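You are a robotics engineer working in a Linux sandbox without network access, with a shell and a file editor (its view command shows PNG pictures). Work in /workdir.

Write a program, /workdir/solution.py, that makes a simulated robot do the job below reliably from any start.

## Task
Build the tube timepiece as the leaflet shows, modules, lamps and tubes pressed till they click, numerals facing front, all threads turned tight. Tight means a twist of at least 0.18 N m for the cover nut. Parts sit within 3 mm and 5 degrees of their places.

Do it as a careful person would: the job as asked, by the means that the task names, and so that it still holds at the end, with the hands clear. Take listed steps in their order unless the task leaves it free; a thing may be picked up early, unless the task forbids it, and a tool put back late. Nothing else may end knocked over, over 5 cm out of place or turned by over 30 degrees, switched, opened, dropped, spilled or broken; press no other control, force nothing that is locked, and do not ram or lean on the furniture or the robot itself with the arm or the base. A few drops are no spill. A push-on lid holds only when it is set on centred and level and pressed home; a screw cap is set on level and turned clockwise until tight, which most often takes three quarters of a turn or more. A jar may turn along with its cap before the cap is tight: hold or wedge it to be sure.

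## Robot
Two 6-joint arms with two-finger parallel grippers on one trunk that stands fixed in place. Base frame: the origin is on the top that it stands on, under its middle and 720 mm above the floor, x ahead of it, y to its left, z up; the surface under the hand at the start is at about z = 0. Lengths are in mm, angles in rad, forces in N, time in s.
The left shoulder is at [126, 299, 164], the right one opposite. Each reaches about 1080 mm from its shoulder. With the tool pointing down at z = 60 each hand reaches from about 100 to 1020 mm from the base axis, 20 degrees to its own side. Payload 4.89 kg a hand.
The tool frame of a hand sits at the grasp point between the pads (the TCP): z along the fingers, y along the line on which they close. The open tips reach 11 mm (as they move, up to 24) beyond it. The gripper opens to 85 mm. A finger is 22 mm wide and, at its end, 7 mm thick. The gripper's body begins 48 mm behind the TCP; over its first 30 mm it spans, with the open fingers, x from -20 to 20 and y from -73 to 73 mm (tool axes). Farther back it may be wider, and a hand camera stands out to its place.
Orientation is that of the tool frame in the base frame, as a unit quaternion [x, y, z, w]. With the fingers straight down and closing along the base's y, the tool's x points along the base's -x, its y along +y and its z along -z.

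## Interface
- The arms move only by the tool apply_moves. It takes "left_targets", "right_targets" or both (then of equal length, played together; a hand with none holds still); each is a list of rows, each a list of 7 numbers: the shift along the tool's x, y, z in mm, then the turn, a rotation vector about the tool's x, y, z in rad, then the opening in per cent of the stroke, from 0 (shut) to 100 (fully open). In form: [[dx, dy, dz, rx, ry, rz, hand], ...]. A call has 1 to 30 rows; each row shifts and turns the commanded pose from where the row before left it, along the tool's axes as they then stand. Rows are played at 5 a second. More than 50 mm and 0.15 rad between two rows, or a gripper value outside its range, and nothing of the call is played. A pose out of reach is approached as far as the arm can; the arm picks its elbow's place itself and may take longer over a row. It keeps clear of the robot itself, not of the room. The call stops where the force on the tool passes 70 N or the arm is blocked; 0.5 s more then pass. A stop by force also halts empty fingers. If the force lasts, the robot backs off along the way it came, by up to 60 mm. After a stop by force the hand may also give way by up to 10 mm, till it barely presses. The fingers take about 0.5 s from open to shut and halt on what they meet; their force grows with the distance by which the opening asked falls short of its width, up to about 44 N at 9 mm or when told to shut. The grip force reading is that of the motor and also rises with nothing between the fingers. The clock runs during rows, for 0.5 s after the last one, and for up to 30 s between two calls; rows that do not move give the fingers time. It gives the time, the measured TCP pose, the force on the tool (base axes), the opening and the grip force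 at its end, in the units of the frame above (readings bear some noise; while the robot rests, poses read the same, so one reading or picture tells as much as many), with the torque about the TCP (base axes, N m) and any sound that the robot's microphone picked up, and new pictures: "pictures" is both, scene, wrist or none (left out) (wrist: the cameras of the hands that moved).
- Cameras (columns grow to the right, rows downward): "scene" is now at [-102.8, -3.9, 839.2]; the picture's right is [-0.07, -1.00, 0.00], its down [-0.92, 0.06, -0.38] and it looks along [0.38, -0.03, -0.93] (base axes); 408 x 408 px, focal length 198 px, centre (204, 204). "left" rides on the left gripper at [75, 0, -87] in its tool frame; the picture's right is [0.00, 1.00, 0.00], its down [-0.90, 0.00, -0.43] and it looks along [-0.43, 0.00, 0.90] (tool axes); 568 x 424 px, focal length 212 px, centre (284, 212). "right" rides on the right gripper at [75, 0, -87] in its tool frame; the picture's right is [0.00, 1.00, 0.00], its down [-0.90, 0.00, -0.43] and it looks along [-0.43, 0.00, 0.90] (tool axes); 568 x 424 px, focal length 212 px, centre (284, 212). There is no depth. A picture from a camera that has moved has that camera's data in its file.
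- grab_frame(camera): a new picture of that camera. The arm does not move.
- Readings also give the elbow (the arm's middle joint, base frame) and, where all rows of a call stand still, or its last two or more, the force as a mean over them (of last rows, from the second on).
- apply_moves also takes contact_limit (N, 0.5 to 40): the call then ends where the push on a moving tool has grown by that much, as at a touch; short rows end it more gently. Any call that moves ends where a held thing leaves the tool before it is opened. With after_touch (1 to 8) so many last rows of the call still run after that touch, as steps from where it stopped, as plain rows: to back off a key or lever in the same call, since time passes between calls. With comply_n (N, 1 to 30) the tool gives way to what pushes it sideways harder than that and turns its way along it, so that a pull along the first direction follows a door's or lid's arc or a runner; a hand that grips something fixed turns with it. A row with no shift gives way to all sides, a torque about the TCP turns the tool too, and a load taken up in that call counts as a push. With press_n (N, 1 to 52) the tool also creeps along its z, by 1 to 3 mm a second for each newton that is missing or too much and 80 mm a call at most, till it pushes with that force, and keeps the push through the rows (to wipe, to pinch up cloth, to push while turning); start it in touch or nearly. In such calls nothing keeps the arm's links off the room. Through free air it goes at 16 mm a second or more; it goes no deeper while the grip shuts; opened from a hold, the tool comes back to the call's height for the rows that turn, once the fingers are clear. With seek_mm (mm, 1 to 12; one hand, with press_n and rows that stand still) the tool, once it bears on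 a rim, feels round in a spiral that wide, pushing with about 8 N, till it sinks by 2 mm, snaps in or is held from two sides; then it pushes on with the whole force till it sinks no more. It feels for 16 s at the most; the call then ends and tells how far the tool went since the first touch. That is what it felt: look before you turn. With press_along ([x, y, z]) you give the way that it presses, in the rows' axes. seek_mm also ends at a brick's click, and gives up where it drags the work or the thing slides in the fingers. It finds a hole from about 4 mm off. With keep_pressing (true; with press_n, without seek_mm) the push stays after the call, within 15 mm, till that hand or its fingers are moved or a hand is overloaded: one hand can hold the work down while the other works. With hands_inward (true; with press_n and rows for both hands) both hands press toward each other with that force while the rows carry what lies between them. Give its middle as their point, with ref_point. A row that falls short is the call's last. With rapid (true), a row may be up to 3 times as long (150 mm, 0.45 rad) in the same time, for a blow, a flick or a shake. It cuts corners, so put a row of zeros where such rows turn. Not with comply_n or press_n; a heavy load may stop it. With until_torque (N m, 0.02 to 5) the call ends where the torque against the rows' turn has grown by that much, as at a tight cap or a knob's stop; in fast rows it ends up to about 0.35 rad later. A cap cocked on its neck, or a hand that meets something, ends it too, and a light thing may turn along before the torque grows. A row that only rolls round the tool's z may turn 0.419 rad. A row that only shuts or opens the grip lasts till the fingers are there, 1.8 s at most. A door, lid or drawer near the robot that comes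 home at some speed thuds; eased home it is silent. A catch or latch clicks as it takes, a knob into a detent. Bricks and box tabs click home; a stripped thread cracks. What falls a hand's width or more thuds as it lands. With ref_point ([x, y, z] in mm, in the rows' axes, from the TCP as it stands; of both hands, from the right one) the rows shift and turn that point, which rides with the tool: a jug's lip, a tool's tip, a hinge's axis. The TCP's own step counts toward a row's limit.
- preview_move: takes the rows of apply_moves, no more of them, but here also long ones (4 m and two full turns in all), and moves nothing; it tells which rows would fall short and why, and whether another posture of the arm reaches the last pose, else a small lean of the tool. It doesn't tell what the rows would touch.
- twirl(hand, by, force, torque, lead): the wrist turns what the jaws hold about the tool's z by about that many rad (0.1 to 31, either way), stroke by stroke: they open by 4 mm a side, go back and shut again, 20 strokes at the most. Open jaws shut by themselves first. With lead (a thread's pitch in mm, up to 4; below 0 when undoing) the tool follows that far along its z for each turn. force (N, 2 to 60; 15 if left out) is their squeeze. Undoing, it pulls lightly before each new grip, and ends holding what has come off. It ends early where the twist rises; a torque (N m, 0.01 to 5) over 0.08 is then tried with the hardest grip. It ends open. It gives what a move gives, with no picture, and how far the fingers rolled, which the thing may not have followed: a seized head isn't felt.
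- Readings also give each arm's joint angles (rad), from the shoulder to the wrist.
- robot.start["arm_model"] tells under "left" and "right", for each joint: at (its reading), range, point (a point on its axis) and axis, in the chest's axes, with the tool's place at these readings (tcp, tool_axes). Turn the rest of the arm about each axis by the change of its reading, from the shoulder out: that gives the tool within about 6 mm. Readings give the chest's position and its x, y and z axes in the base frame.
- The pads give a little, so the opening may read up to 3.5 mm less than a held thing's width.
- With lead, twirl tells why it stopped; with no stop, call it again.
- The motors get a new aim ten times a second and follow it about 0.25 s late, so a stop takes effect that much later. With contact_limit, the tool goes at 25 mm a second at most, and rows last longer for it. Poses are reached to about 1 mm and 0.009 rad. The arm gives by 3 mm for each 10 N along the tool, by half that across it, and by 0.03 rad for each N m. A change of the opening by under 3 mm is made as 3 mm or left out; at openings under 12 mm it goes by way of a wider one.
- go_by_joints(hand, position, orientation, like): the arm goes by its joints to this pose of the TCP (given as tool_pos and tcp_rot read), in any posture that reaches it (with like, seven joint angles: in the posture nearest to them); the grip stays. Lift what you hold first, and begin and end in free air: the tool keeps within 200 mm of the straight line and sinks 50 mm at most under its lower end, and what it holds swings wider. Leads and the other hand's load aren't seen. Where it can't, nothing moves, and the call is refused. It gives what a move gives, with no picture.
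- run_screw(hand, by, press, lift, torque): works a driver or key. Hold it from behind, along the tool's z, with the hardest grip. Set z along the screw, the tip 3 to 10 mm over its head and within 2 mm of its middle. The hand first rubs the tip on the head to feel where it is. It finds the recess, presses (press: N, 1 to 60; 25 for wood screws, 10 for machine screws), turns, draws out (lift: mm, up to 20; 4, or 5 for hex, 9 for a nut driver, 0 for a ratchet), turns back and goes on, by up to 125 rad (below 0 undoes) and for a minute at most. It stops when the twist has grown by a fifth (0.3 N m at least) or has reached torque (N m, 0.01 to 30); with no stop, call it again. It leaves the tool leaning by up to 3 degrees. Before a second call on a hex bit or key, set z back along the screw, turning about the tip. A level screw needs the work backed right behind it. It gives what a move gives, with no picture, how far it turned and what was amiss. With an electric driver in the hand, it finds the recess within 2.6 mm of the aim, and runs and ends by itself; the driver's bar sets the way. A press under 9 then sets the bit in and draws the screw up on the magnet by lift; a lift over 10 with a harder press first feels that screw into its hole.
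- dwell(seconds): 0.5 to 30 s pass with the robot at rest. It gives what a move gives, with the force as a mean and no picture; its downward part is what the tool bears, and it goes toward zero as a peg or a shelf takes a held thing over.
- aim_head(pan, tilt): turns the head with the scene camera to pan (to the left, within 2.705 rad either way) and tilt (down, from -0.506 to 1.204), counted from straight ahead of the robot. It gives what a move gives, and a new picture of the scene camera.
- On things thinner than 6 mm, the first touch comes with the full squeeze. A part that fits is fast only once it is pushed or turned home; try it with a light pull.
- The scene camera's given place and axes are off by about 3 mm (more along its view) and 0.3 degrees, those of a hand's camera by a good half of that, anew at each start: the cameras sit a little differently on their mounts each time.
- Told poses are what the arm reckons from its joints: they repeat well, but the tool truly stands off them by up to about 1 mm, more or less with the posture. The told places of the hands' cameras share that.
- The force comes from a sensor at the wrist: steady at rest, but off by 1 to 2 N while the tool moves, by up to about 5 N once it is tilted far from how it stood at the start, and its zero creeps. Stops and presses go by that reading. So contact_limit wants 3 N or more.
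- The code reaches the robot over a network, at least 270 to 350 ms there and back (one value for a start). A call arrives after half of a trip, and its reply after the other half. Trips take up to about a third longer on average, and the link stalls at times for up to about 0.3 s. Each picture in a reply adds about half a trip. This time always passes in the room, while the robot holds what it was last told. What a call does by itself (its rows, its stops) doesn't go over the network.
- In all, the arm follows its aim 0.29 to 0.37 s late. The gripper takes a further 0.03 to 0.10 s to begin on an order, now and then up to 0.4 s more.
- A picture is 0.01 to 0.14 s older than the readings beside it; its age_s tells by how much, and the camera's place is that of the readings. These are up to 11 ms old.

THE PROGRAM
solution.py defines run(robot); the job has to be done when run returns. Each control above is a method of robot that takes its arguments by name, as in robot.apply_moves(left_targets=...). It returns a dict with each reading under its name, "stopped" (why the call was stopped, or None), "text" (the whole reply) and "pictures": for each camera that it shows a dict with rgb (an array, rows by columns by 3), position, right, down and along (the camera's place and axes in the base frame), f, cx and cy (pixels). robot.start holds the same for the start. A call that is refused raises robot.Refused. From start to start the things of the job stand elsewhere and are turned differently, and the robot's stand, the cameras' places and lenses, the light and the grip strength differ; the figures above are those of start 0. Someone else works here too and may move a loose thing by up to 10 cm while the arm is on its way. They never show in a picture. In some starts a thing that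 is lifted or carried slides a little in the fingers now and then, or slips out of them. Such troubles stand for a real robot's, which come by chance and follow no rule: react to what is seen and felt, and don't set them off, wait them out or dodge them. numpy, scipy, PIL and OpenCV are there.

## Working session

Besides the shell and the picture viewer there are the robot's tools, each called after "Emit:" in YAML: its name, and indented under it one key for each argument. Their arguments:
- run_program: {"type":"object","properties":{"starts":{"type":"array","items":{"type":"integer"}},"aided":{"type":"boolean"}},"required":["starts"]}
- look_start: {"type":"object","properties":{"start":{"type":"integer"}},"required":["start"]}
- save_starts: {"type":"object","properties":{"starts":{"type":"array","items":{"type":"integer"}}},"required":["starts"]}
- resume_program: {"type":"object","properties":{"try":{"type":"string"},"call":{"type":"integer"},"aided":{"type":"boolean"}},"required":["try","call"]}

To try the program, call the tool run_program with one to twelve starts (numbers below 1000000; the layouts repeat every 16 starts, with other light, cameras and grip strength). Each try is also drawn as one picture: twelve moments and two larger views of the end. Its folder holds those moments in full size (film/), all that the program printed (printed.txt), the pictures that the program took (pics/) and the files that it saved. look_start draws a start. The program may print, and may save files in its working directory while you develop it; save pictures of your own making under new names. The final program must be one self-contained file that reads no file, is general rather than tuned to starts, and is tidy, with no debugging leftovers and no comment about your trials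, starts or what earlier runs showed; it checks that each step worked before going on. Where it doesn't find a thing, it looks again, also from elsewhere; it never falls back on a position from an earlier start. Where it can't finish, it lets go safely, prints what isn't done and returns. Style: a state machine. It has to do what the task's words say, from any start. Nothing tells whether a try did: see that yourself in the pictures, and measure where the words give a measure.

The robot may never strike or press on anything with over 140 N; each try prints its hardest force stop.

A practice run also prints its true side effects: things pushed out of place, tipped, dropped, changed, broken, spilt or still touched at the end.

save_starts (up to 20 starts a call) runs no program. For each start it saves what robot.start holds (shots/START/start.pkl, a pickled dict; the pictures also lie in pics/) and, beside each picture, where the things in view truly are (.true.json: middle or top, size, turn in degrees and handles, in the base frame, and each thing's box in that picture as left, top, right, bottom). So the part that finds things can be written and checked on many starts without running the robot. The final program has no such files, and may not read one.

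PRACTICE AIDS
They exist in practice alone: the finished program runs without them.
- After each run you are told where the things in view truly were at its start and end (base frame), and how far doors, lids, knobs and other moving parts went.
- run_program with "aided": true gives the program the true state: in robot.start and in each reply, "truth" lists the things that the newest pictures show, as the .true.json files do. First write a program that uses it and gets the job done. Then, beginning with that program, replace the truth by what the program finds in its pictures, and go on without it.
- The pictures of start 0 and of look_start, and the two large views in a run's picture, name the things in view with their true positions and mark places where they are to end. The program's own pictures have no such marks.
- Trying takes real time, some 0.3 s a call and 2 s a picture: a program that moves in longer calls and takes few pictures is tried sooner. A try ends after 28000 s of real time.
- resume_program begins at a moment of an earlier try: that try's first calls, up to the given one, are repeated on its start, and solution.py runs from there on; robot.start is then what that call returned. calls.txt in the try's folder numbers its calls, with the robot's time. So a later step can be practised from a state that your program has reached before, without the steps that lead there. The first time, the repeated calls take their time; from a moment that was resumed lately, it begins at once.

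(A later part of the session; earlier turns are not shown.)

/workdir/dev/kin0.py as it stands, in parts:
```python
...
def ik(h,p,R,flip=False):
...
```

View /workdir/view/b.png

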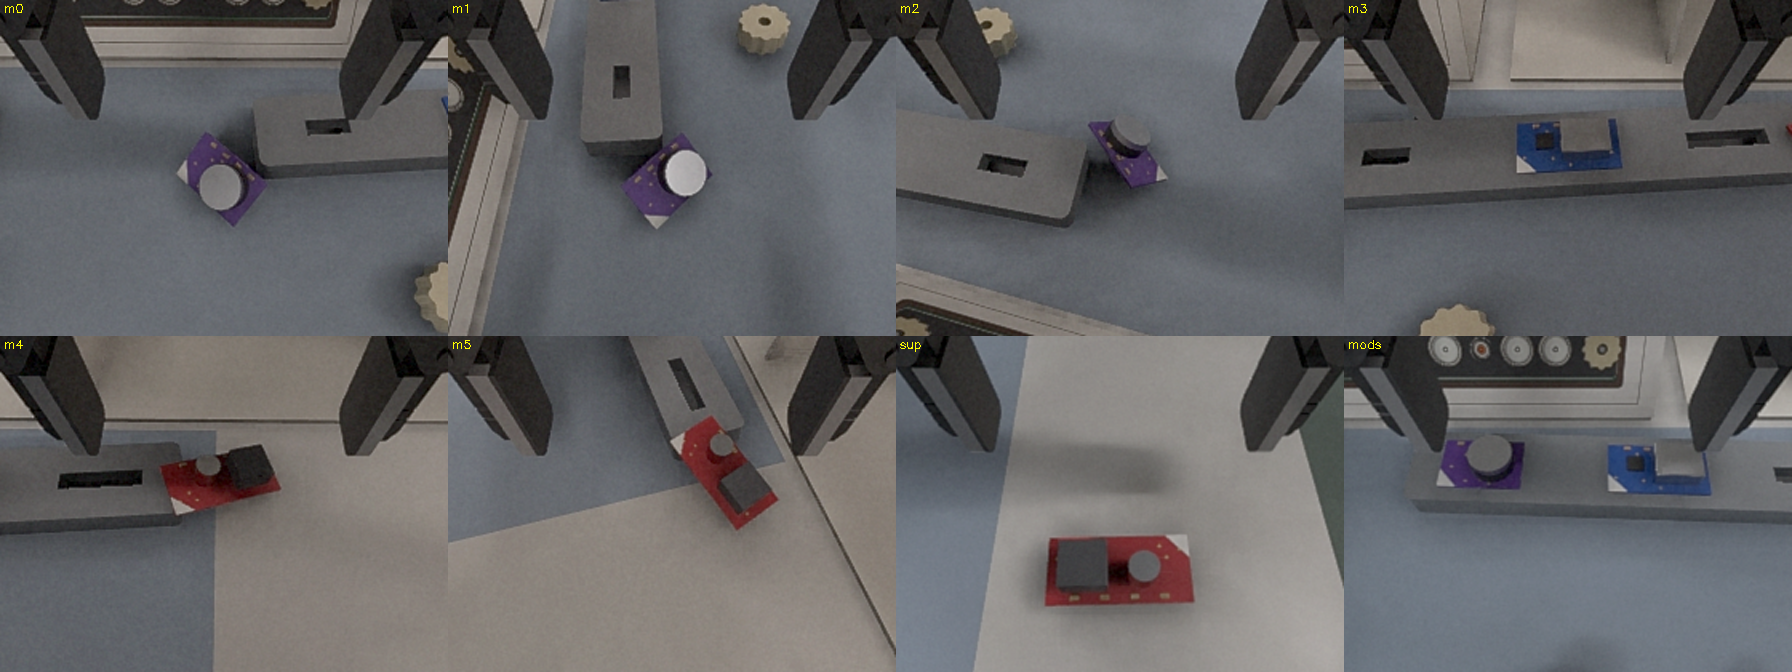

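View /workdir/view/c.png

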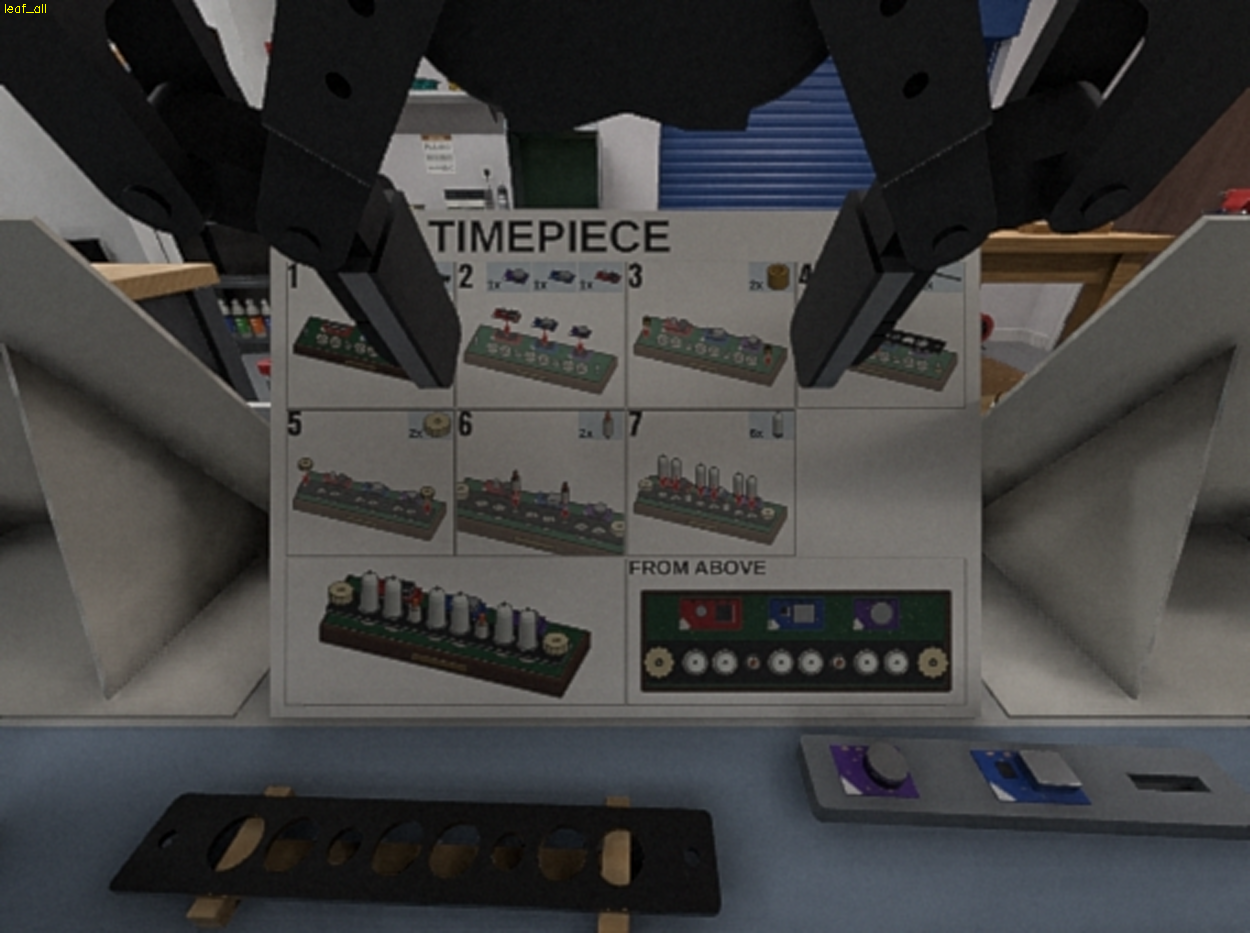

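```bash
cd /workdir && cat > dev/base.py <<'EOF'
import numpy as np, pickle, os
from scipy.spatial.transform import Rotation as Rot
np.set_printoptions(precision=2, suppress=True, linewidth=200)
def down(yaw):
    return Rot.from_euler('z', yaw, degrees=True).as_matrix() @ np.diag([-1., 1., -1.])
CAM_P = np.array([75., 0, -87.])
CAM_R = np.array([[0, -0.903, -0.43], [1, 0, 0], [0, -0.43, 0.903]])
def tip(g): return 11+np.sqrt(57.5**2-(g/2-5.5)**2)-44
class Bot:
    def __init__(s, robot):
        s.r = robot; s.last = robot.start; s.gap = {h: min(85, robot.start[h+'_finger_gap']) for h in ('left','right')}
        s.cmd = {h: s.pose(h) for h in ('left','right')}
    def pose(s, h):
        return np.array(s.last[h+'_tool_pos'], float), Rot.from_quat(s.last[h+'_tcp_rot']).as_matrix()
    def say(s, h, tag):
        r = s.last
        extra = [l for l in r['text'].split('\n') if not l.split(':')[0].strip().startswith(('left_','right_','chest','head','time_s'))]
        print(tag, 't', r['time_s'], s.pose(h)[0], 'yaw %.1f'%np.degrees(np.arctan2(-s.pose(h)[1][1,0],-s.pose(h)[1][0,0])), 'f', r[h+'_ft_force'], 'T', r[h+'_torque'], 'gap', r[h+'_finger_gap'], 'gf', r[h+'_gripper_force'], '|', ' '.join(extra)[:400])
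    def rows(s, h, p, R, step=45, astep=0.14):
        p0, R0 = s.cmd[h]
        rv = Rot.from_matrix(R0.T @ R).as_rotvec()
        n = int(max(1, np.ceil(np.linalg.norm(p-p0)/step), np.ceil(np.linalg.norm(rv)/astep)))
        out = []; Rk = R0
        for k in range(n):
            out.append([*(Rk.T @ (p-p0)/n), *(rv/n), s.gap[h]/0.85])
            Rk = Rk @ Rot.from_rotvec(rv/n).as_matrix()
        return [[float(x) for x in r] for r in out]
    def move(s, h, p=None, R=None, g=None, step=45, astep=0.14, d=None, tag=None, still=0, **kw):
        if R is None: R = s.cmd[h][1]
        if p is None: p = s.cmd[h][0]
        p = np.array(p, float)
        if d is not None: p = p + d
        if g is not None: s.gap[h] = g
        rows = s.rows(h, p, R, step, astep) + [[0,0,0,0,0,0,s.gap[h]/0.85]]*still
        s.cmd[h] = (p, R)
        for i in range(0, len(rows), 30):
            s.last = s.r.apply_moves(**{h+'_targets': rows[i:i+30]}, **kw)
            if s.last['stopped']:
                s.cmd[h] = s.pose(h); tag = tag or 'STOP'; break
        if 'press_n' in kw: s.cmd[h] = s.pose(h)
        if tag: s.say(h, tag)
        return s.last
    def joints(s, h, p, R, tag=None):
        q = ik(h, np.array(p,float), R)
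        s.last = s.r.go_by_joints(hand=h, position=[float(x) for x in p], orientation=[float(x) for x in Rot.from_matrix(R).as_quat()], like=[float(x) for x in q])
        s.cmd[h] = (np.array(p,float), R)
        if s.last['stopped']: s.cmd[h] = s.pose(h); tag = tag or 'STOP'
        if tag: s.say(h, tag)
    def look(s, h, name=None):
        rep = s.r.grab_frame(camera=h)
        pic = rep['pictures'][h]
        if name:
            pickle.dump(dict(pic=pic, cmd=s.cmd.get(h), last={k:v for k,v in s.last.items() if k not in('pictures','arm_model')}, rep={k:v for k,v in rep.items() if k!='pictures'}), open(name+'.pkl','wb'))
        return pic
    def cam_to(s, h, target, dist, R):
        p = np.array(target,float) - R @ (CAM_R[:,2]*dist) - R @ CAM_P
        return s.move(h, np.round(p), R)
def frame(x,y,yaw):
    a=np.radians(yaw); u=np.array([np.cos(a),np.sin(a),0]); v=np.array([-u[1],u[0],0])
    return lambda a,b,z: np.array([x,y,z])+a*u+b*v
EOF
cat > dev/e10.py <<'EOF'
def run(robot):
    b=Bot(robot); h='right'
    b.move('left',[250,470,330])
    P=frame(188,87,-124)
    # controller: closing axis along v => tool yaw = module yaw
    b.move(h,[380,-100,265]); b.move(h,[405,-255,150],down(-92+180),g=30,tag='above')
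    b.move(h,[405,-255,50],tag='near'); b.look(h,'a0')
    b.move(h,[405,-255,30],step=2,contact_limit=4,tag='touch')
    b.move(h,g=0,tag='shut'); b.look(h,'a1')
    b.move(h,d=[0,0,15],step=5,tag='lift'); b.move(h,d=[0,0,80],tag='lift'); b.look(h,'a2')
    b.move(h,P(0,25,130),down(-124+180),tag='over')
    b.move(h,P(0,25,76),tag='near'); b.look(h,'a3')
    b.move(h,P(0,25,58),step=1,contact_limit=5,tag='ins')
    b.move(h,still=8,press_n=20,tag='p20')
    b.move(h,still=8,press_n=45,tag='p45'); b.look(h,'a4')
    b.move(h,g=36,tag='open'); b.move(h,d=[0,0,60],g=85); b.look(h,'a5')
    print(b.last['text'])
EOF
cat dev/base.py dev/kin0.py dev/e10.py > solution.py
```

```text
(no output)
```

Emit:
run_program:
  starts: [0]
  aided: true

```text
start 0: the program ran to its end; ended at 35 s after 21 calls; force stops 0; side effects: none; picture: runs/013_start0/film.png
truly, at the start (base frame, mm): clock plinth middle [188.0, 87.0, 26.0], turned -124.0 degrees; cover spacer middle [312.0, -278.0, 6.0], turned 169.0 degrees; clock cover middle [374.0, 40.0, 14.0], turned -92.0 degrees; controller module middle [405.0, -255.0, 16.0], turned -92.0 degrees; timekeeper module middle [408.0, -178.0, 16.0], turned -92.0 degrees; cover nut middle [310.0, -215.0, 8.0], turned 75.0 degrees; digit tube middle [307.0, 423.0, 39.0], turned -91.0 degrees; digit tube middle [359.0, 422.0, 39.0], turned -56.0 degrees; digit tube middle [306.0, 373.0, 39.0], turned -111.0 degrees; digit tube middle [358.0, 372.0, 39.0], turned -81.0 degrees; digit tube middle [305.0, 323.0, 39.0], turned -131.0 degrees; digit tube middle [357.0, 322.0, 39.0], turned -76.0 degrees; dot lamp middle [304.0, 273.0, 29.0], turned -91.0 degrees; dot lamp middle [356.0, 272.0, 29.0], turned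 -91.0 degrees; leaflet middle [539.0, -50.0, 133.0], turned -90.0 degrees; cover rest middle [374.0, 40.0, 6.0], turned -92.0 degrees
truly, at the end (base frame, mm): clock plinth middle [188.0, 87.0, 26.0], turned -124.0 degrees; clock cover middle [374.0, 40.0, 14.0], turned -92.0 degrees; supply module middle [257.0, -478.0, 10.0], turned 91.0 degrees; controller module middle [208.0, 73.0, 38.0], turned -124.0 degrees; timekeeper module middle [408.0, -177.0, 16.0], turned -93.0 degrees; digit tube middle [307.0, 423.0, 39.0], turned -91.0 degrees; digit tube middle [359.0, 422.0, 39.0], turned -56.0 degrees; digit tube middle [306.0, 373.0, 39.0], turned -111.0 degrees; digit tube middle [358.0, 372.0, 39.0], turned -81.0 degrees; digit tube middle [305.0, 323.0, 39.0], turned -131.0 degrees; digit tube middle [357.0, 322.0, 39.0], turned -76.0 degrees; dot lamp middle [304.0, 273.0, 29.0], turned -91.0 degrees; dot lamp middle [356.0, 272.0, 29.0], turned -91.0 degrees; cover rest middle [374.0, 40.0, 6.0], turned -92.0 degrees; tube holder middle [331.0, 348.0, 7.0], turned -91.0 degrees; leaflet middle [539.0, -50.0, 133.0], turned -90.0 degrees
 along as the tool got
shut t 13.2 [ 405.5 -254.8   40.2] yaw 88.1 f [-0.7, 0.3, 7.8] T [-0.04, 0.1, -0.01] gap 16.0 gf 43.9 | right joints allow a turn about the tool's z of: [4.363, -1.571]
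lift t 15.4 [ 405.2 -254.8   52.7] yaw 88.1 f [0.9, 0.0, -0.9] T [0.01, 0.13, 0.0] gap 16.0 gf 44.2 | right joints allow a turn about the tool's z of: [4.363, -1.571]
lift t 16.8 [ 404.5 -254.5  133. ] yaw 88.1 f [0.8, -0.4, -1.1] T [0.06, 0.13, -0.01] gap 16.0 gf 44.4 | right joints allow a turn about the tool's z of: [4.363, -1.571]
over t 20.2 [208.1  73.2 129.3] yaw 56.2 f [0.3, -0.3, -1.2] T [0.07, 0.04, -0.01] gap 16.0 gf 43.7 | right joints allow a turn about the tool's z of: [2.967, -2.967]
near t 21.6 [208.8  72.9  75. ] yaw 56.2 f [0.0, 0.3, -0.7] T [-0.04, 0.0, 0.0] gap 16.0 gf 43.4 | right joints allow a turn about the tool's z of: [2.967, -2.967]
ins t 25.1 [208.4  73.6  68.1] yaw 56.2 f [-0.1, 0.3, -1.0] T [0.07, 0.01, 0.0] gap 16.0 gf 44.6 | right joints allow a turn about the tool's z of: [2.967, -2.967] stopped in row 11 (right hand): the force on the tool changed by as much as was asked; the commanded pose now lies on the row's line, as far along as the tool got
p20 t 27.9 [208.9  74.   65.4] yaw 56.2 f [-1.8, -1.9, 19.8] T [0.01, 0.16, -0.01] gap 16.0 gf 44.3 | right joints allow a turn about the tool's z of: [2.967, -2.967]
p45 t 30.8 [208.9  74.1  62. ] yaw 56.2 f [-5.3, -7.0, 44.1] T [-0.12, 0.15, -0.01] gap 16.0 gf 44.0 | right joints allow a turn about the tool's z of: [2.967, -2.967] heard: snap
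open t 33.0 [208.8  74.   61.8] yaw 56.2 f [-0.7, -0.2, -0.1] T [0.02, -0.09, 0.0] gap 35.6 gf 0.0 | right joints allow a turn about the tool's z of: [2.967, -2.967]
time_s: 34.5
left_tool_pos: [250.0, 470.0, 329.7]
left_tcp_rot: [0.0, 1.0, -0.001, -0.001]
left_ft_force: [0.3, 0.0, -0.3]
left_torque: [0.01, 0.06, 0.01]
left_finger_gap: 85.1
left_gripper_force: 0.1
left_joint angles: [-1.005, -0.867, 0.0, 2.091, 1.222, 1.571, -1.007]
left_elbow: [-108.0, 141.9, 439.0]
right_tool_pos: [208.6, 73.3, 104.5]
right_tcp_rot: [-0.471, 0.882, 0.0, 0.001]
right_ft_force: [0.3, -0.6, -1.0]
right_torque: [0.09, 0.05, -0.01]
right_finger_gap: 85.1
right_gripper_force: 0.0
right_joint angles: [1.014, 0.195, 0.0, 2.016, 2.213, 1.571, 0.035]
right_elbow: [97.9, -345.9, 581.1]
right joints allow a turn about the tool's z of: [2.967, -2.967]
chest position: [-0.1, 0.0, 163.9]
chest axes: [[1.0, 0.0, 0.0], [0.0, 1.0, 0.0], [0.0, 0.0, 1.0]]
head pan, tilt: [-0.07, 1.182]
```

```bash
cd /workdir && head -4 runs/013_start0/printed.txt | cut -c1-330; python dev/show.py b runs/013_start0/a{0,1,2,3,4,5}.pkl -c 3 -r -g 0.7 --crop 134,60,434,280 -s 2
```

```text
above t 6.9 [ 405.5 -255.2  149.8] yaw 88.2 f [0.5, 0.5, -0.5] T [-0.06, 0.08, 0.0] gap 30.4 gf 0.1 | right joints allow a turn about the tool's z of: [4.363, -1.571]
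near t 8.5 [ 405.6 -254.9   50.2] yaw 88.1 f [0.0, 0.0, 0.0] T [0.01, -0.01, 0.01] gap 30.4 gf 0.1 | right joints allow a turn about the tool's z of: [4.363, -1.571]
touch t 11.6 [ 405.2 -254.7   37.5] yaw 88.1 f [0.1, -0.2, 1.2] T [0.05, 0.03, 0.02] gap 30.4 gf 0.0 | right joints allow a turn about the tool's z of: [4.363, -1.571] stopped in row 8 (right hand): the force on the tool changed by as much as was asked; the commanded pose now lies on the row's line, as far along as the tool got
shut t 13.2 [ 405.5 -254.8   40.2] yaw 88.1 f [-0.7, 0.3, 7.8] T [-0.04, 0.1, -0.01] gap 16.0 gf 43.9 | right joints allow a turn about the tool's z of: [4.363, -1.571]
```

View /workdir/view/b.png

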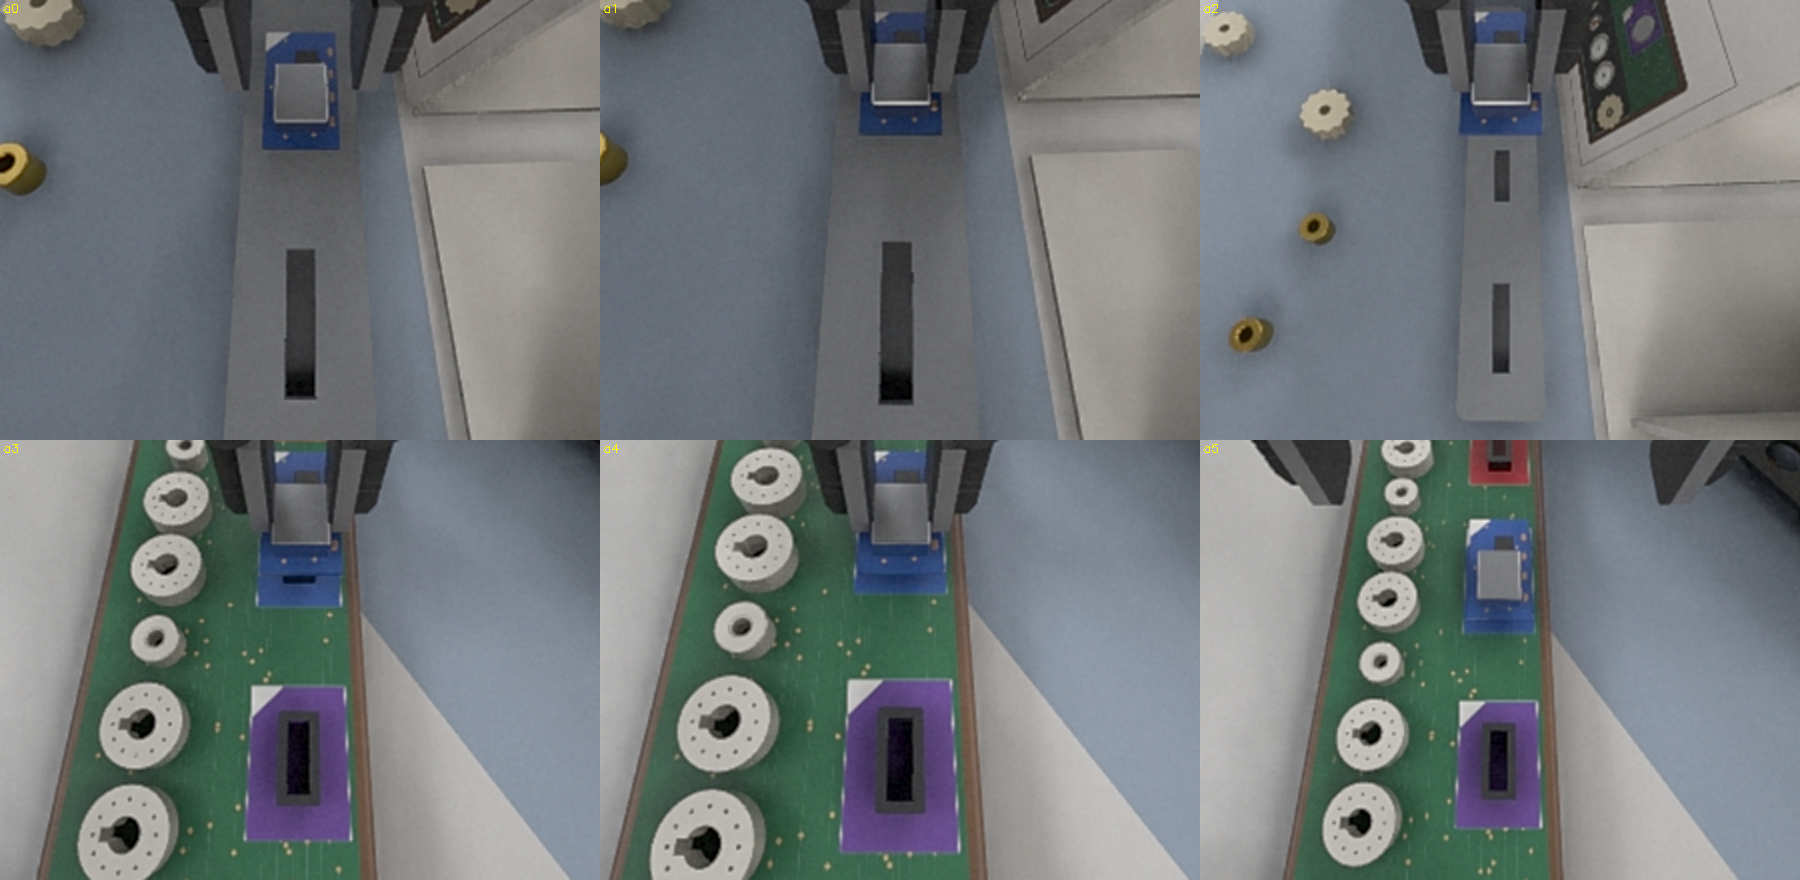

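```bash
cd /workdir && sed -i "s/('left_','right_','chest','head','time_s')/('left_','right_','chest','head','time_s','right joints','left joints')/; s/' '.join(extra)\[:400\]/' '.join(extra).replace('the force on the tool changed by as much as was asked; the commanded pose now lies on the row\\\\'s line, as far along as the tool got','CONTACT')[:400]/" dev/base.py && cat > dev/e11.py <<'EOF'
def run(robot):
    b=Bot(robot); h='right'
    b.move('left',[250,470,330])
    P=frame(188,87,-124); PY=-124
    b.move(h,[380,-100,265])
    for name,(x,y,yaw,ztop),du,su in (('c',(405,-255,-92,15.6),6,0),('t',(408,-178,-92,15.6),4,70),('s',(257,-478,91,8.6),12,-75)):
        M=frame(x,y,yaw); fl=180 if name!='s' else 0
        b.move(h,M(du,0,150),down(yaw+fl),g=30)
        b.move(h,M(du,0,ztop+25.5)); b.move(h,g=0,tag=name+' shut'); b.look(h,name+'1')
        b.move(h,d=[0,0,15],step=5); b.move(h,d=[0,0,90])
        if name=='s': b.move(h,[300,-200,150])
        b.move(h,P(su+du,25,130),down(PY+fl))
        b.move(h,P(su+du,25,74))
        b.move(h,P(su+du,25,58),step=1,contact_limit=5,tag='ins')
        for n in (15,25,35,45):
            b.move(h,still=5,press_n=n,tag='p%d'%n)
            if 'snap' in b.last['text']: break
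        b.move(h,g=30,tag='open'); b.move(h,d=[0,0,60]); b.look(h,name+'5')
    for k,((x,y),su) in enumerate((((312,-278),120),((289,-324),-120))):
        b.move(h,[x,y,130],down(20),g=30); b.move(h,[x,y,27]); b.move(h,g=0,tag='sp shut'); b.move(h,d=[0,0,100]); b.look(h,'sp%d'%k)
        b.move(h,P(su,-18,130),down(PY+180)); b.move(h,P(su,-18,83)); b.look(h,'spo%d'%k)
        b.move(h,P(su,-18,52),step=1.5,contact_limit=4,tag='sp ins')
        if b.pose(h)[0][2]>65: b.move(h,still=5,press_n=8,seek_mm=4,tag='seek')
        b.move(h,g=24); b.move(h,d=[0,0,70]); b.look(h,'spd%d'%k)
    C=frame(374,40,-92)
    b.move(h,C(0,0,130),down(88),g=55); b.move(h,C(0,0,32)); b.move(h,g=0,tag='cov shut'); b.move(h,d=[0,0,100]); b.look(h,'cov0')
    b.move(h,P(0,-18,130),down(PY+180)); b.move(h,P(0,-18,77)); b.look(h,'cov1')
    b.move(h,P(0,-18,58),step=1,contact_limit=4,tag='cov ins')
    b.move(h,g=46); b.move(h,d=[0,0,70],g=46); b.move(h,g=85); b.look(h,'cov2')
    for k,((x,y),su) in enumerate((((310,-215),120),((242,-156),-120))):
        b.move(h,[x,y,130],down(20),g=45); b.move(h,[x,y,27]); b.move(h,g=0,tag='nut shut'); b.move(h,d=[0,0,100]); b.look(h,'n%d'%k)
        b.move(h,P(su,-18,130),down(PY+180)); b.move(h,P(su,-18,83)); b.look(h,'no%d'%k)
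        b.move(h,P(su,-18,60),step=1,contact_limit=4,tag='nut ins')
        for i in range(3):
            b.last=robot.twirl(hand=h,by=20,force=15,torque=0.3,lead=1.0); b.say(h,'twirl')
            if 'twist' in b.last['text']: break
        b.cmd[h]=b.pose(h); b.gap[h]=40
        b.move(h,d=[0,0,70]); b.look(h,'nd%d'%k)
EOF
cat dev/base.py dev/kin0.py dev/e11.py > solution.py
```

```text
(no output)
```

Emit:
run_program:
  starts: [0]
  aided: true

```text
start 0: the program ran to its end; ended at 346 s after 115 calls; force stops 3, the hardest at 90 N; side effects: none; picture: runs/014_start0/film.png
truly, at the start (base frame, mm): clock plinth middle [188.0, 87.0, 26.0], turned -124.0 degrees; cover spacer middle [312.0, -278.0, 6.0], turned 169.0 degrees; clock cover middle [374.0, 40.0, 14.0], turned -92.0 degrees; controller module middle [405.0, -255.0, 16.0], turned -92.0 degrees; timekeeper module middle [408.0, -178.0, 16.0], turned -92.0 degrees; cover nut middle [310.0, -215.0, 8.0], turned 75.0 degrees; digit tube middle [307.0, 423.0, 39.0], turned -91.0 degrees; digit tube middle [359.0, 422.0, 39.0], turned -56.0 degrees; digit tube middle [306.0, 373.0, 39.0], turned -111.0 degrees; digit tube middle [358.0, 372.0, 39.0], turned -81.0 degrees; digit tube middle [305.0, 323.0, 39.0], turned -131.0 degrees; digit tube middle [357.0, 322.0, 39.0], turned -76.0 degrees; dot lamp middle [304.0, 273.0, 29.0], turned -91.0 degrees; dot lamp middle [356.0, 272.0, 29.0], turned -91.0 degrees; leaflet middle [539.0, -50.0, 133.0], turned -90.0 degrees; cover rest middle [374.0, 40.0, 6.0], turned -92.0 degrees
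truly, at the end (base frame, mm): clock plinth middle [189.0, 76.0, 26.0], turned -125.0 degrees; clock cover middle [173.0, 86.0, 37.0], turned -125.0 degrees; controller module middle [209.0, 62.0, 38.0], turned -125.0 degrees; timekeeper module middle [168.0, 4.0, 42.0], turned -126.0 degrees; cover nut middle [157.0, 248.0, 13.0], turned 6.0 degrees; digit tube middle [306.0, 430.0, 39.0], turned -92.0 degrees; digit tube middle [358.0, 428.0, 39.0], turned -57.0 degrees; digit tube middle [304.0, 380.0, 39.0], turned -112.0 degrees; digit tube middle [356.0, 378.0, 39.0], turned -82.0 degrees; digit tube middle [302.0, 330.0, 39.0], turned -132.0 degrees; digit tube middle [354.0, 328.0, 39.0], turned -77.0 degrees; dot lamp middle [299.0, 280.0, 29.0], turned -93.0 degrees; dot lamp middle [351.0, 278.0, 29.0], turned -92.0 degrees; tube holder middle [329.0, 354.0, 7.0], turned -92.0 degrees; cover rest middle [374.0, 40.0, 6.0], turned -92.0 degrees; leaflet middle [539.0, -50.0, 133.0], turned -90.0 degrees
[0.0, 0.7, 0.0] T [0.02, 0.06, -0.03] gap 37.6 gf 42.5 | stops so far: 1, the hardest at 90 N stopped in row 10 (right hand): CONTACT
nut shut t 163.4 [ 312.  -214.6   26.3] yaw 20.4 f [1.1, -0.4, 0.3] T [0.07, 0.14, 0.01] gap 25.9 gf 43.8 | stops so far: 1, the hardest at 90 N
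nut ins t 173.0 [116.2 -12.5  74.7] yaw 54.5 f [0.2, 0.6, 0.1] T [-0.02, 0.11, 0.0] gap 25.9 gf 43.6 | stops so far: 1, the hardest at 90 N stopped in row 12 (right hand): CONTACT
twirl t 192.8 [115.8 -12.   76.4] yaw 94.8 f [0.5, -0.2, 0.2] T [0.03, 0.08, 0.0] gap 0.0 gf 35.4 | stops so far: 1, the hardest at 90 N fingers rolled: 2.443 strokes: 2 stopped: the grip shut on nothing
twirl t 195.4 [115.8 -12.   76.4] yaw 94.8 f [0.6, -0.1, 0.1] T [0.01, 0.09, 0.01] gap 0.0 gf 35.4 | stops so far: 1, the hardest at 90 N fingers rolled: 0.0 strokes: 0 stopped: the jaws are shut, and hold nothing
twirl t 197.9 [115.9 -12.   76.4] yaw 94.8 f [0.3, -0.3, 0.1] T [0.04, 0.05, 0.01] gap 0.0 gf 35.2 | stops so far: 1, the hardest at 90 N fingers rolled: 0.0 strokes: 0 stopped: the jaws are shut, and hold nothing
STOP t 204.4 [ 242.7 -155.5   22.1] yaw 19.7 f [-0.4, -1.0, 4.9] T [0.09, 0.08, 0.01] gap 45.2 gf 0.1 | stops so far: 2, the hardest at 90 N stopped in row 3 (right hand): the force on the tool passed its limit at 70 N (the readings are from after the stop); the commanded pose is now the measured one
nut shut t 206.2 [ 242.5 -155.4   24.2] yaw 19.7 f [0.3, 0.3, 1.1] T [0.02, -0.04, 0.01] gap 25.6 gf 44.2 | stops so far: 3, the hardest at 90 N stopped in row 1 (right hand): the force on the tool passed its limit at 70 N (the readings are from after the stop); the commanded pose is now the measured one
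nut ins t 216.8 [239.4 185.4  71. ] yaw 54.8 f [0.7, 0.0, 0.7] T [-0.01, 0.11, 0.01] gap 25.6 gf 43.9 | stops so far: 3, the hardest at 90 N stopped in row 16 (right hand): CONTACT
twirl t 245.4 [240.9 186.1  73.3] yaw -175.0 f [-0.2, 0.5, -0.1] T [-0.09, 0.02, 0.08] gap 5.6 gf 42.6 | stops so far: 3, the hardest at 90 N fingers rolled: 4.014 strokes: 2 stopped: the grip shut on nothing
twirl t 280.0 [241.9 185.3  73.4] yaw 149.7 f [0.2, 0.2, -0.5] T [-0.04, 0.04, 0.0] gap 12.8 gf 0.0 | stops so far: 3, the hardest at 90 N fingers rolled: 3.246 strokes: 5 stopped: it turns too hard, or the strokes slip, at about 0.11 N m
twirl t 344.3 [242.1 184.9  73.5] yaw 123.6 f [0.2, -0.8, -0.1] T [0.11, 0.05, 0.0] gap 12.8 gf 0.0 | stops so far: 3, the hardest at 90 N fingers rolled: 6.702 strokes: 9
```

```bash
cd /workdir && cat runs/014_start0/printed.txt | cut -c1-520
```

```text
c shut t 9.9 [ 404.9 -261.1   41. ] yaw 87.9 f [-0.1, -0.3, 0.6] T [0.05, -0.02, 0.01] gap 16.0 gf 43.6 | 
ins t 20.2 [205.7  68.9  68.7] yaw 56.2 f [0.3, 1.3, 0.2] T [-0.03, 0.04, 0.02] gap 16.0 gf 43.6 | stopped in row 8 (right hand): CONTACT
p15 t 22.4 [205.5  68.9  66.7] yaw 56.2 f [-1.4, -1.7, 15.2] T [0.13, 0.13, 0.0] gap 16.0 gf 43.7 | 
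p25 t 24.6 [205.4  68.9  62.9] yaw 56.2 f [-3.5, -3.7, 25.2] T [-0.13, 0.14, 0.0] gap 16.0 gf 43.7 | heard: snap
open t 26.5 [205.4  68.9  62.8] yaw 56.2 f [0.3, -0.1, 0.2] T [0.02, 0.06, 0.0] gap 29.5 gf 0.0 | 
t shut t 34.2 [ 407.5 -183.7   39.6] yaw 87.6 f [-3.0, -1.6, 20.9] T [-0.05, -0.12, -0.01] gap 19.6 gf 42.4 | 
ins t 43.0 [167.2  11.6  68.5] yaw 55.9 f [-0.2, 0.5, 1.6] T [-0.02, -0.05, 0.01] gap 19.6 gf 42.8 | stopped in row 4 (right hand): CONTACT
p15 t 45.2 [167.2  11.8  68.5] yaw 55.9 f [-2.8, -4.0, 14.2] T [0.01, -0.02, 0.01] gap 19.6 gf 42.3 | 
p25 t 47.4 [167.2  11.8  68.4] yaw 55.9 f [-4.3, -6.9, 24.8] T [0.08, -0.05, 0.02] gap 19.6 gf 42.6 | 
p35 t 49.6 [167.2  11.7  68.1] yaw 56.0 f [-5.8, -10.1, 36.0] T [0.12, -0.06, 0.02] gap 19.6 gf 42.9 | 
p45 t 51.8 [167.2  11.7  68. ] yaw 56.0 f [-7.6, -13.6, 47.5] T [0.14, -0.05, 0.01] gap 19.6 gf 42.4 | 
open t 54.1 [167.3  11.8  68.2] yaw 56.0 f [-0.2, -0.3, 0.5] T [0.05, -0.02, 0.0] gap 30.1 gf 0.1 | 
s shut t 61.4 [ 228.3 -316.6  128.3] yaw 79.9 f [-0.1, 0.2, 0.2] T [-0.04, 0.0, 0.01] gap 0.0 gf 35.5 | 
ins t 78.2 [330.7 266.  146.5] yaw -135.3 f [0.3, -0.1, -0.1] T [0.01, 0.04, 0.01] gap 0.0 gf 35.1 | 
p15 t 80.4 [330.5 265.3 109.9] yaw -135.3 f [1.4, 0.0, 0.3] T [0.0, 0.22, 0.01] gap 0.0 gf 35.4 | 
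p25 t 82.5 [330.7 265.1  74.6] yaw -135.3 f [0.7, -0.4, 0.3] T [0.06, 0.1, 0.0] gap 0.0 gf 35.5 | 
p35 t 84.7 [330.3 264.7  38.4] yaw -135.3 f [0.7, -0.1, 0.1] T [0.02, 0.11, 0.02] gap 0.0 gf 35.8 | 
p45 t 86.9 [330.6 265.4  38. ] yaw -135.3 f [-5.1, -12.2, 46.0] T [-0.1, 0.08, 0.03] gap 0.0 gf 33.7 | 
open t 89.1 [330.5 265.4  38. ] yaw -135.3 f [0.4, -0.5, -0.2] T [0.07, 0.05, 0.01] gap 30.1 gf 0.1 | 
STOP t 95.3 [327.2 237.4  23.9] yaw -127.6 f [-1.0, -1.5, 5.6] T [0.1, 0.13, 0.02] gap 27.2 gf 0.8 | stops so far: 1, the hardest at 90 N stopped in row 3 (right hand): the force on the tool passed its limit at 90 N (the readings are from after the stop); the commanded pose is now the measured one
sp shut t 96.6 [327.  236.3  25. ] yaw -127.7 f [0.0, 0.0, -0.2] T [0.01, 0.0, 0.01] gap 0.0 gf 35.7 | stops so far: 1, the hardest at 90 N
sp ins t 109.3 [158.9  54.7  61.1] yaw 97.9 f [0.7, -0.7, 0.4] T [0.13, 0.1, 0.02] gap 0.0 gf 35.5 | stops so far: 1, the hardest at 90 N stopped in row 17 (right hand): CONTACT
sp shut t 118.6 [ 289.2 -324.1   30. ] yaw 20.2 f [0.8, -0.5, 0.0] T [0.07, 0.12, 0.02] gap 12.8 gf 44.0 | stops so far: 1, the hardest at 90 N
sp ins t 128.7 [240.2 188.3  76.4] yaw 55.4 f [0.2, 0.0, 1.1] T [0.04, 0.09, 0.03] gap 12.8 gf 43.5 | stops so far: 1, the hardest at 90 N stopped in row 8 (right hand): CONTACT
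seek t 134.2 [237.9 187.2  56.7] yaw 55.4 f [-0.2, -0.5, 0.7] T [0.11, 0.0, 0.01] gap 12.8 gf 44.6 | the right tool went since the first touch: [-1.9, -1.2, -19.5] stops so far: 1, the hardest at 90 N stopped in row 6 (right hand): it sank and bears again, or is held from two sides; the commanded pose is now the measured one
cov shut t 144.1 [374.5  40.6  22.9] yaw 87.9 f [-3.5, -2.2, 24.0] T [-0.06, 0.16, 0.04] gap 38.0 gf 42.6 | stops so far: 1, the hardest at 90 N
cov ins t 153.2 [173.   97.9  51.2] yaw 55.5 f [0.0, 0.7, 0.0] T [0.02, 0.06, -0.03] gap 37.6 gf 42.5 | stops so far: 1, the hardest at 90 N stopped in row 10 (right hand): CONTACT
nut shut t 163.4 [ 312.  -214.6   26.3] yaw 20.4 f [1.1, -0.4, 0.3] T [0.07, 0.14, 0.01] gap 25.9 gf 43.8 | stops so far: 1, the hardest at 90 N
nut ins t 173.0 [116.2 -12.5  74.7] yaw 54.5 f [0.2, 0.6, 0.1] T [-0.02, 0.11, 0.0] gap 25.9 gf 43.6 | stops so far: 1, the hardest at 90 N stopped in row 12 (right hand): CONTACT
twirl t 192.8 [115.8 -12.   76.4] yaw 94.8 f [0.5, -0.2, 0.2] T [0.03, 0.08, 0.0] gap 0.0 gf 35.4 | stops so far: 1, the hardest at 90 N fingers rolled: 2.443 strokes: 2 stopped: the grip shut on nothing
twirl t 195.4 [115.8 -12.   76.4] yaw 94.8 f [0.6, -0.1, 0.1] T [0.01, 0.09, 0.01] gap 0.0 gf 35.4 | stops so far: 1, the hardest at 90 N fingers rolled: 0.0 strokes: 0 stopped: the jaws are shut, and hold nothing
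twirl t 197.9 [115.9 -12.   76.4] yaw 94.8 f [0.3, -0.3, 0.1] T [0.04, 0.05, 0.01] gap 0.0 gf 35.2 | stops so far: 1, the hardest at 90 N fingers rolled: 0.0 strokes: 0 stopped: the jaws are shut, and hold nothing
STOP t 204.4 [ 242.7 -155.5   22.1] yaw 19.7 f [-0.4, -1.0, 4.9] T [0.09, 0.08, 0.01] gap 45.2 gf 0.1 | stops so far: 2, the hardest at 90 N stopped in row 3 (right hand): the force on the tool passed its limit at 70 N (the readings are from after the stop); the commanded pose is now the measured one
nut shut t 206.2 [ 242.5 -155.4   24.2] yaw 19.7 f [0.3, 0.3, 1.1] T [0.02, -0.04, 0.01] gap 25.6 gf 44.2 | stops so far: 3, the hardest at 90 N stopped in row 1 (right hand): the force on the tool passed its limit at 70 N (the readings are from after the stop); the commanded pose is now the measured one
nut ins t 216.8 [239.4 185.4  71. ] yaw 54.8 f [0.7, 0.0, 0.7] T [-0.01, 0.11, 0.01] gap 25.6 gf 43.9 | stops so far: 3, the hardest at 90 N stopped in row 16 (right hand): CONTACT
twirl t 245.4 [240.9 186.1  73.3] yaw -175.0 f [-0.2, 0.5, -0.1] T [-0.09, 0.02, 0.08] gap 5.6 gf 42.6 | stops so far: 3, the hardest at 90 N fingers rolled: 4.014 strokes: 2 stopped: the grip shut on nothing
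twirl t 280.0 [241.9 185.3  73.4] yaw 149.7 f [0.2, 0.2, -0.5] T [-0.04, 0.04, 0.0] gap 12.8 gf 0.0 | stops so far: 3, the hardest at 90 N fingers rolled: 3.246 strokes: 5 stopped: it turns too hard, or the strokes slip, at about 0.11 N m
twirl t 344.3 [242.1 184.9  73.5] yaw 123.6 f [0.2, -0.8, -0.1] T [0.11, 0.05, 0.0] gap 12.8 gf 0.0 | stops so far: 3, the hardest at 90 N fingers rolled: 6.702 strokes: 9
```

```bash
cd /workdir && cat > dev/e12.py <<'EOF'
def run(robot):
    b=Bot(robot); h='right'
    b.move('left',[250,470,330])
    b.move(h,[380,-100,265])
    b.joints(h,[300,-100,60],down(0),tag='j'); b.move(h,g=20)
    b.move(h,[300,-100,30],tag='30')
    b.move(h,[300,-100,18],step=1,contact_limit=4,tag='touch')
    b.move(h,still=2,tag='rest')
    b.move(h,d=[0,0,10],still=2,tag='up10')
    b.move(h,d=[0,0,-9],still=2,tag='dn9')
    b.move(h,still=5,press_n=30,tag='p30')
    b.move(h,still=2,tag='rest')
    b.move(h,still=2,tag='rest')
    b.move(h,d=[0,0,30],still=2,tag='up30')
    b.move(h,still=2,tag='rest')
    b.joints(h,[300,-100,26],down(0),tag='j')
    b.move(h,still=5,press_n=30,tag='p30')
    b.move(h,d=[0,0,30],still=2,tag='up30')
    b.joints(h,[300,-100,26],down(0),tag='j')
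    b.move(h,still=5,press_n=30,tag='p30')
    b.move(h,g=30,tag='open')
    b.move(h,d=[0,0,30],still=2,tag='up30')
    b.move(h,d=[0,0,60],tag='up60')
    b.move(h,still=2,tag='rest')
    for d in ([1,0,0],[0,3,0],[10,0,0],[0,0,-20]):
        b.joints(h,np.round(b.cmd[h][0])+d,down(0),tag='j%s'%d)
EOF
cat dev/base.py dev/kin0.py dev/e12.py > solution.py
```

```text
(no output)
```

Emit:
run_program:
  starts: [0]
  aided: true

```text
start 0: the program ran to its end; ended at 45 s after 27 calls; force stops 0; side effects: none; picture: runs/015_start0/film.png
truly, at the start (base frame, mm): clock plinth middle [188.0, 87.0, 26.0], turned -124.0 degrees; cover spacer middle [312.0, -278.0, 6.0], turned 169.0 degrees; clock cover middle [374.0, 40.0, 14.0], turned -92.0 degrees; controller module middle [405.0, -255.0, 16.0], turned -92.0 degrees; timekeeper module middle [408.0, -178.0, 16.0], turned -92.0 degrees; cover nut middle [310.0, -215.0, 8.0], turned 75.0 degrees; digit tube middle [307.0, 423.0, 39.0], turned -91.0 degrees; digit tube middle [359.0, 422.0, 39.0], turned -56.0 degrees; digit tube middle [306.0, 373.0, 39.0], turned -111.0 degrees; digit tube middle [358.0, 372.0, 39.0], turned -81.0 degrees; digit tube middle [305.0, 323.0, 39.0], turned -131.0 degrees; digit tube middle [357.0, 322.0, 39.0], turned -76.0 degrees; dot lamp middle [304.0, 273.0, 29.0], turned -91.0 degrees; dot lamp middle [356.0, 272.0, 29.0], turned -91.0 degrees; leaflet middle [539.0, -50.0, 133.0], turned -90.0 degrees; cover rest middle [374.0, 40.0, 6.0], turned -92.0 degrees
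truly, at the end (base frame, mm): clock plinth middle [188.0, 87.0, 26.0], turned -124.0 degrees; cover spacer middle [312.0, -278.0, 6.0], turned 169.0 degrees; cover spacer middle [289.0, -324.0, 6.0], turned -17.0 degrees; clock cover middle [374.0, 40.0, 14.0], turned -92.0 degrees; supply module middle [257.0, -478.0, 10.0], turned 91.0 degrees; controller module middle [405.0, -255.0, 16.0], turned -92.0 degrees; timekeeper module middle [408.0, -178.0, 16.0], turned -92.0 degrees; cover nut middle [242.0, -156.0, 8.0], turned -41.0 degrees; cover nut middle [310.0, -215.0, 8.0], turned 75.0 degrees; digit tube middle [307.0, 423.0, 39.0], turned -91.0 degrees; digit tube middle [359.0, 422.0, 39.0], turned -56.0 degrees; digit tube middle [306.0, 373.0, 39.0], turned -111.0 degrees; digit tube middle [358.0, 372.0, 39.0], turned -81.0 degrees; digit tube middle [305.0, 323.0, 39.0], turned -131.0 degrees; digit tube middle [357.0, 322.0, 39.0], turned -76.0 degrees; dot lamp middle [304.0, 273.0, 29.0], turned -91.0 degrees
100.3   30.1] yaw -0.0 f [-0.2, -0.1, 0.1] T [0.03, -0.02, 0.01] gap 20.3 gf 0.0 | 
touch t 11.3 [ 300.2 -100.2   24.1] yaw -0.0 f [-0.1, -0.3, 1.0] T [0.06, -0.02, 0.02] gap 20.3 gf 0.0 | stopped in row 9 (right hand): CONTACT
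rest t 12.9 [ 300.2 -100.2   24.1] yaw -0.0 f [-0.1, -0.5, 0.5] T [0.08, -0.01, 0.01] gap 20.3 gf 0.0 | 
up10 t 14.5 [ 299.9 -100.2   34. ] yaw -0.0 f [0.2, 0.0, -1.2] T [0.0, 0.03, -0.01] gap 20.3 gf 0.0 | 
dn9 t 16.1 [ 299.9 -100.    25.6] yaw -0.0 f [0.5, 0.1, 0.3] T [0.0, 0.09, 0.01] gap 20.3 gf 0.0 | 
p30 t 18.3 [300.1 -99.   24.3] yaw -0.0 f [-6.0, -1.8, 29.9] T [-0.07, 0.3, -0.01] gap 17.6 gf 1.8 | 
rest t 19.9 [300.1 -99.   24.3] yaw -0.0 f [-5.9, -1.8, 29.6] T [-0.06, 0.31, 0.01] gap 17.6 gf 2.7 | 
rest t 21.6 [300.1 -99.   24.3] yaw -0.0 f [-6.0, -1.8, 29.5] T [-0.07, 0.28, 0.02] gap 17.6 gf 2.3 | 
up30 t 23.2 [ 300.1 -100.1   43.8] yaw -0.0 f [0.6, 0.1, -1.1] T [-0.02, 0.08, -0.02] gap 20.0 gf 0.0 | 
rest t 24.7 [ 300.1 -100.1   43.9] yaw -0.0 f [0.7, 0.1, -1.0] T [-0.02, 0.1, -0.02] gap 20.0 gf 0.1 | 
j t 26.0 [ 300.4 -100.1   26.1] yaw -0.0 f [0.5, -0.3, 0.5] T [0.04, 0.07, 0.0] gap 20.0 gf 0.1 | 
p30 t 28.8 [299.9 -98.6  24.3] yaw -0.0 f [-7.3, -2.8, 32.1] T [-0.01, 0.19, -0.01] gap 17.6 gf 3.8 | 
up30 t 29.9 [300.1 -99.9  43.1] yaw -0.0 f [0.2, 0.0, -0.6] T [-0.01, 0.04, -0.02] gap 19.6 gf 0.2 | stopped in row 3 (right hand): the held thing left the tool; the commanded pose is now the measured one
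j t 31.2 [300.1 -99.9  25.4] yaw -0.0 f [0.6, -0.7, 0.0] T [0.1, 0.09, 0.01] gap 19.6 gf 0.0 | 
p30 t 33.3 [300.1 -99.5  24. ] yaw -0.0 f [-7.2, -3.8, 29.5] T [-0.14, 0.08, -0.02] gap 20.3 gf 3.3 | 
open t 35.6 [300.2 -99.5  24.1] yaw -0.0 f [0.1, -0.7, 0.1] T [0.1, 0.01, 0.01] gap 29.5 gf 0.1 | 
up30 t 37.2 [ 299.9 -100.5   43.6] yaw -0.0 f [0.0, -1.0, -0.6] T [0.16, 0.0, -0.01] gap 29.5 gf 0.0 | 
up60 t 38.5 [ 299.9 -100.7  103.5] yaw -0.0 f [0.8, -0.3, -0.4] T [0.05, 0.11, 0.0] gap 29.5 gf 0.0 | 
rest t 40.1 [ 300.1 -100.6  104. ] yaw -0.0 f [0.2, -0.2, -0.1] T [0.03, 0.05, -0.01] gap 29.5 gf 0.1 | 
j[1, 0, 0] t 41.4 [301.  -99.7 113.6] yaw -0.0 f [-0.1, 0.3, -0.8] T [-0.03, -0.02, -0.02] gap 29.5 gf 0.0 | 
j[0, 3, 0] t 42.5 [301.2 -97.2 114.2] yaw -0.0 f [0.3, 0.3, -0.5] T [-0.04, 0.03, -0.01] gap 29.5 gf 0.1 | 
j[10, 0, 0] t 43.8 [310.9 -96.9 114.1] yaw -0.0 f [0.1, 0.2, 0.0] T [-0.04, 0.01, 0.0] gap 29.5 gf 0.1 | 
j[0, 0, -20] t 45.0 [310.8 -97.   93.8] yaw -0.0 f [0.4, 0.0, 0.1] T [0.01, 0.06, 0.0] gap 29.5 gf 0.2 |
```

```bash
cd /workdir && cat runs/015_start0/printed.txt | cut -c1-100 | head -12
```

```text
j t 5.6 [ 300.  -100.2   60.1] yaw -0.0 f [1.3, 0.0, 0.1] T [0.01, 0.19, 0.01] gap 85.1 gf 0.1 | 
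30 t 8.6 [ 299.3 -100.3   30.1] yaw -0.0 f [-0.2, -0.1, 0.1] T [0.03, -0.02, 0.01] gap 20.3 gf 0.0 |
touch t 11.3 [ 300.2 -100.2   24.1] yaw -0.0 f [-0.1, -0.3, 1.0] T [0.06, -0.02, 0.02] gap 20.3 gf 0
rest t 12.9 [ 300.2 -100.2   24.1] yaw -0.0 f [-0.1, -0.5, 0.5] T [0.08, -0.01, 0.01] gap 20.3 gf 0.
up10 t 14.5 [ 299.9 -100.2   34. ] yaw -0.0 f [0.2, 0.0, -1.2] T [0.0, 0.03, -0.01] gap 20.3 gf 0.0 
dn9 t 16.1 [ 299.9 -100.    25.6] yaw -0.0 f [0.5, 0.1, 0.3] T [0.0, 0.09, 0.01] gap 20.3 gf 0.0 | 
p30 t 18.3 [300.1 -99.   24.3] yaw -0.0 f [-6.0, -1.8, 29.9] T [-0.07, 0.3, -0.01] gap 17.6 gf 1.8 |
rest t 19.9 [300.1 -99.   24.3] yaw -0.0 f [-5.9, -1.8, 29.6] T [-0.06, 0.31, 0.01] gap 17.6 gf 2.7 
rest t 21.6 [300.1 -99.   24.3] yaw -0.0 f [-6.0, -1.8, 29.5] T [-0.07, 0.28, 0.02] gap 17.6 gf 2.3 
up30 t 23.2 [ 300.1 -100.1   43.8] yaw -0.0 f [0.6, 0.1, -1.1] T [-0.02, 0.08, -0.02] gap 20.0 gf 0.
rest t 24.7 [ 300.1 -100.1   43.9] yaw -0.0 f [0.7, 0.1, -1.0] T [-0.02, 0.1, -0.02] gap 20.0 gf 0.1
j t 26.0 [ 300.4 -100.1   26.1] yaw -0.0 f [0.5, -0.3, 0.5] T [0.04, 0.07, 0.0] gap 20.0 gf 0.1 | 
```

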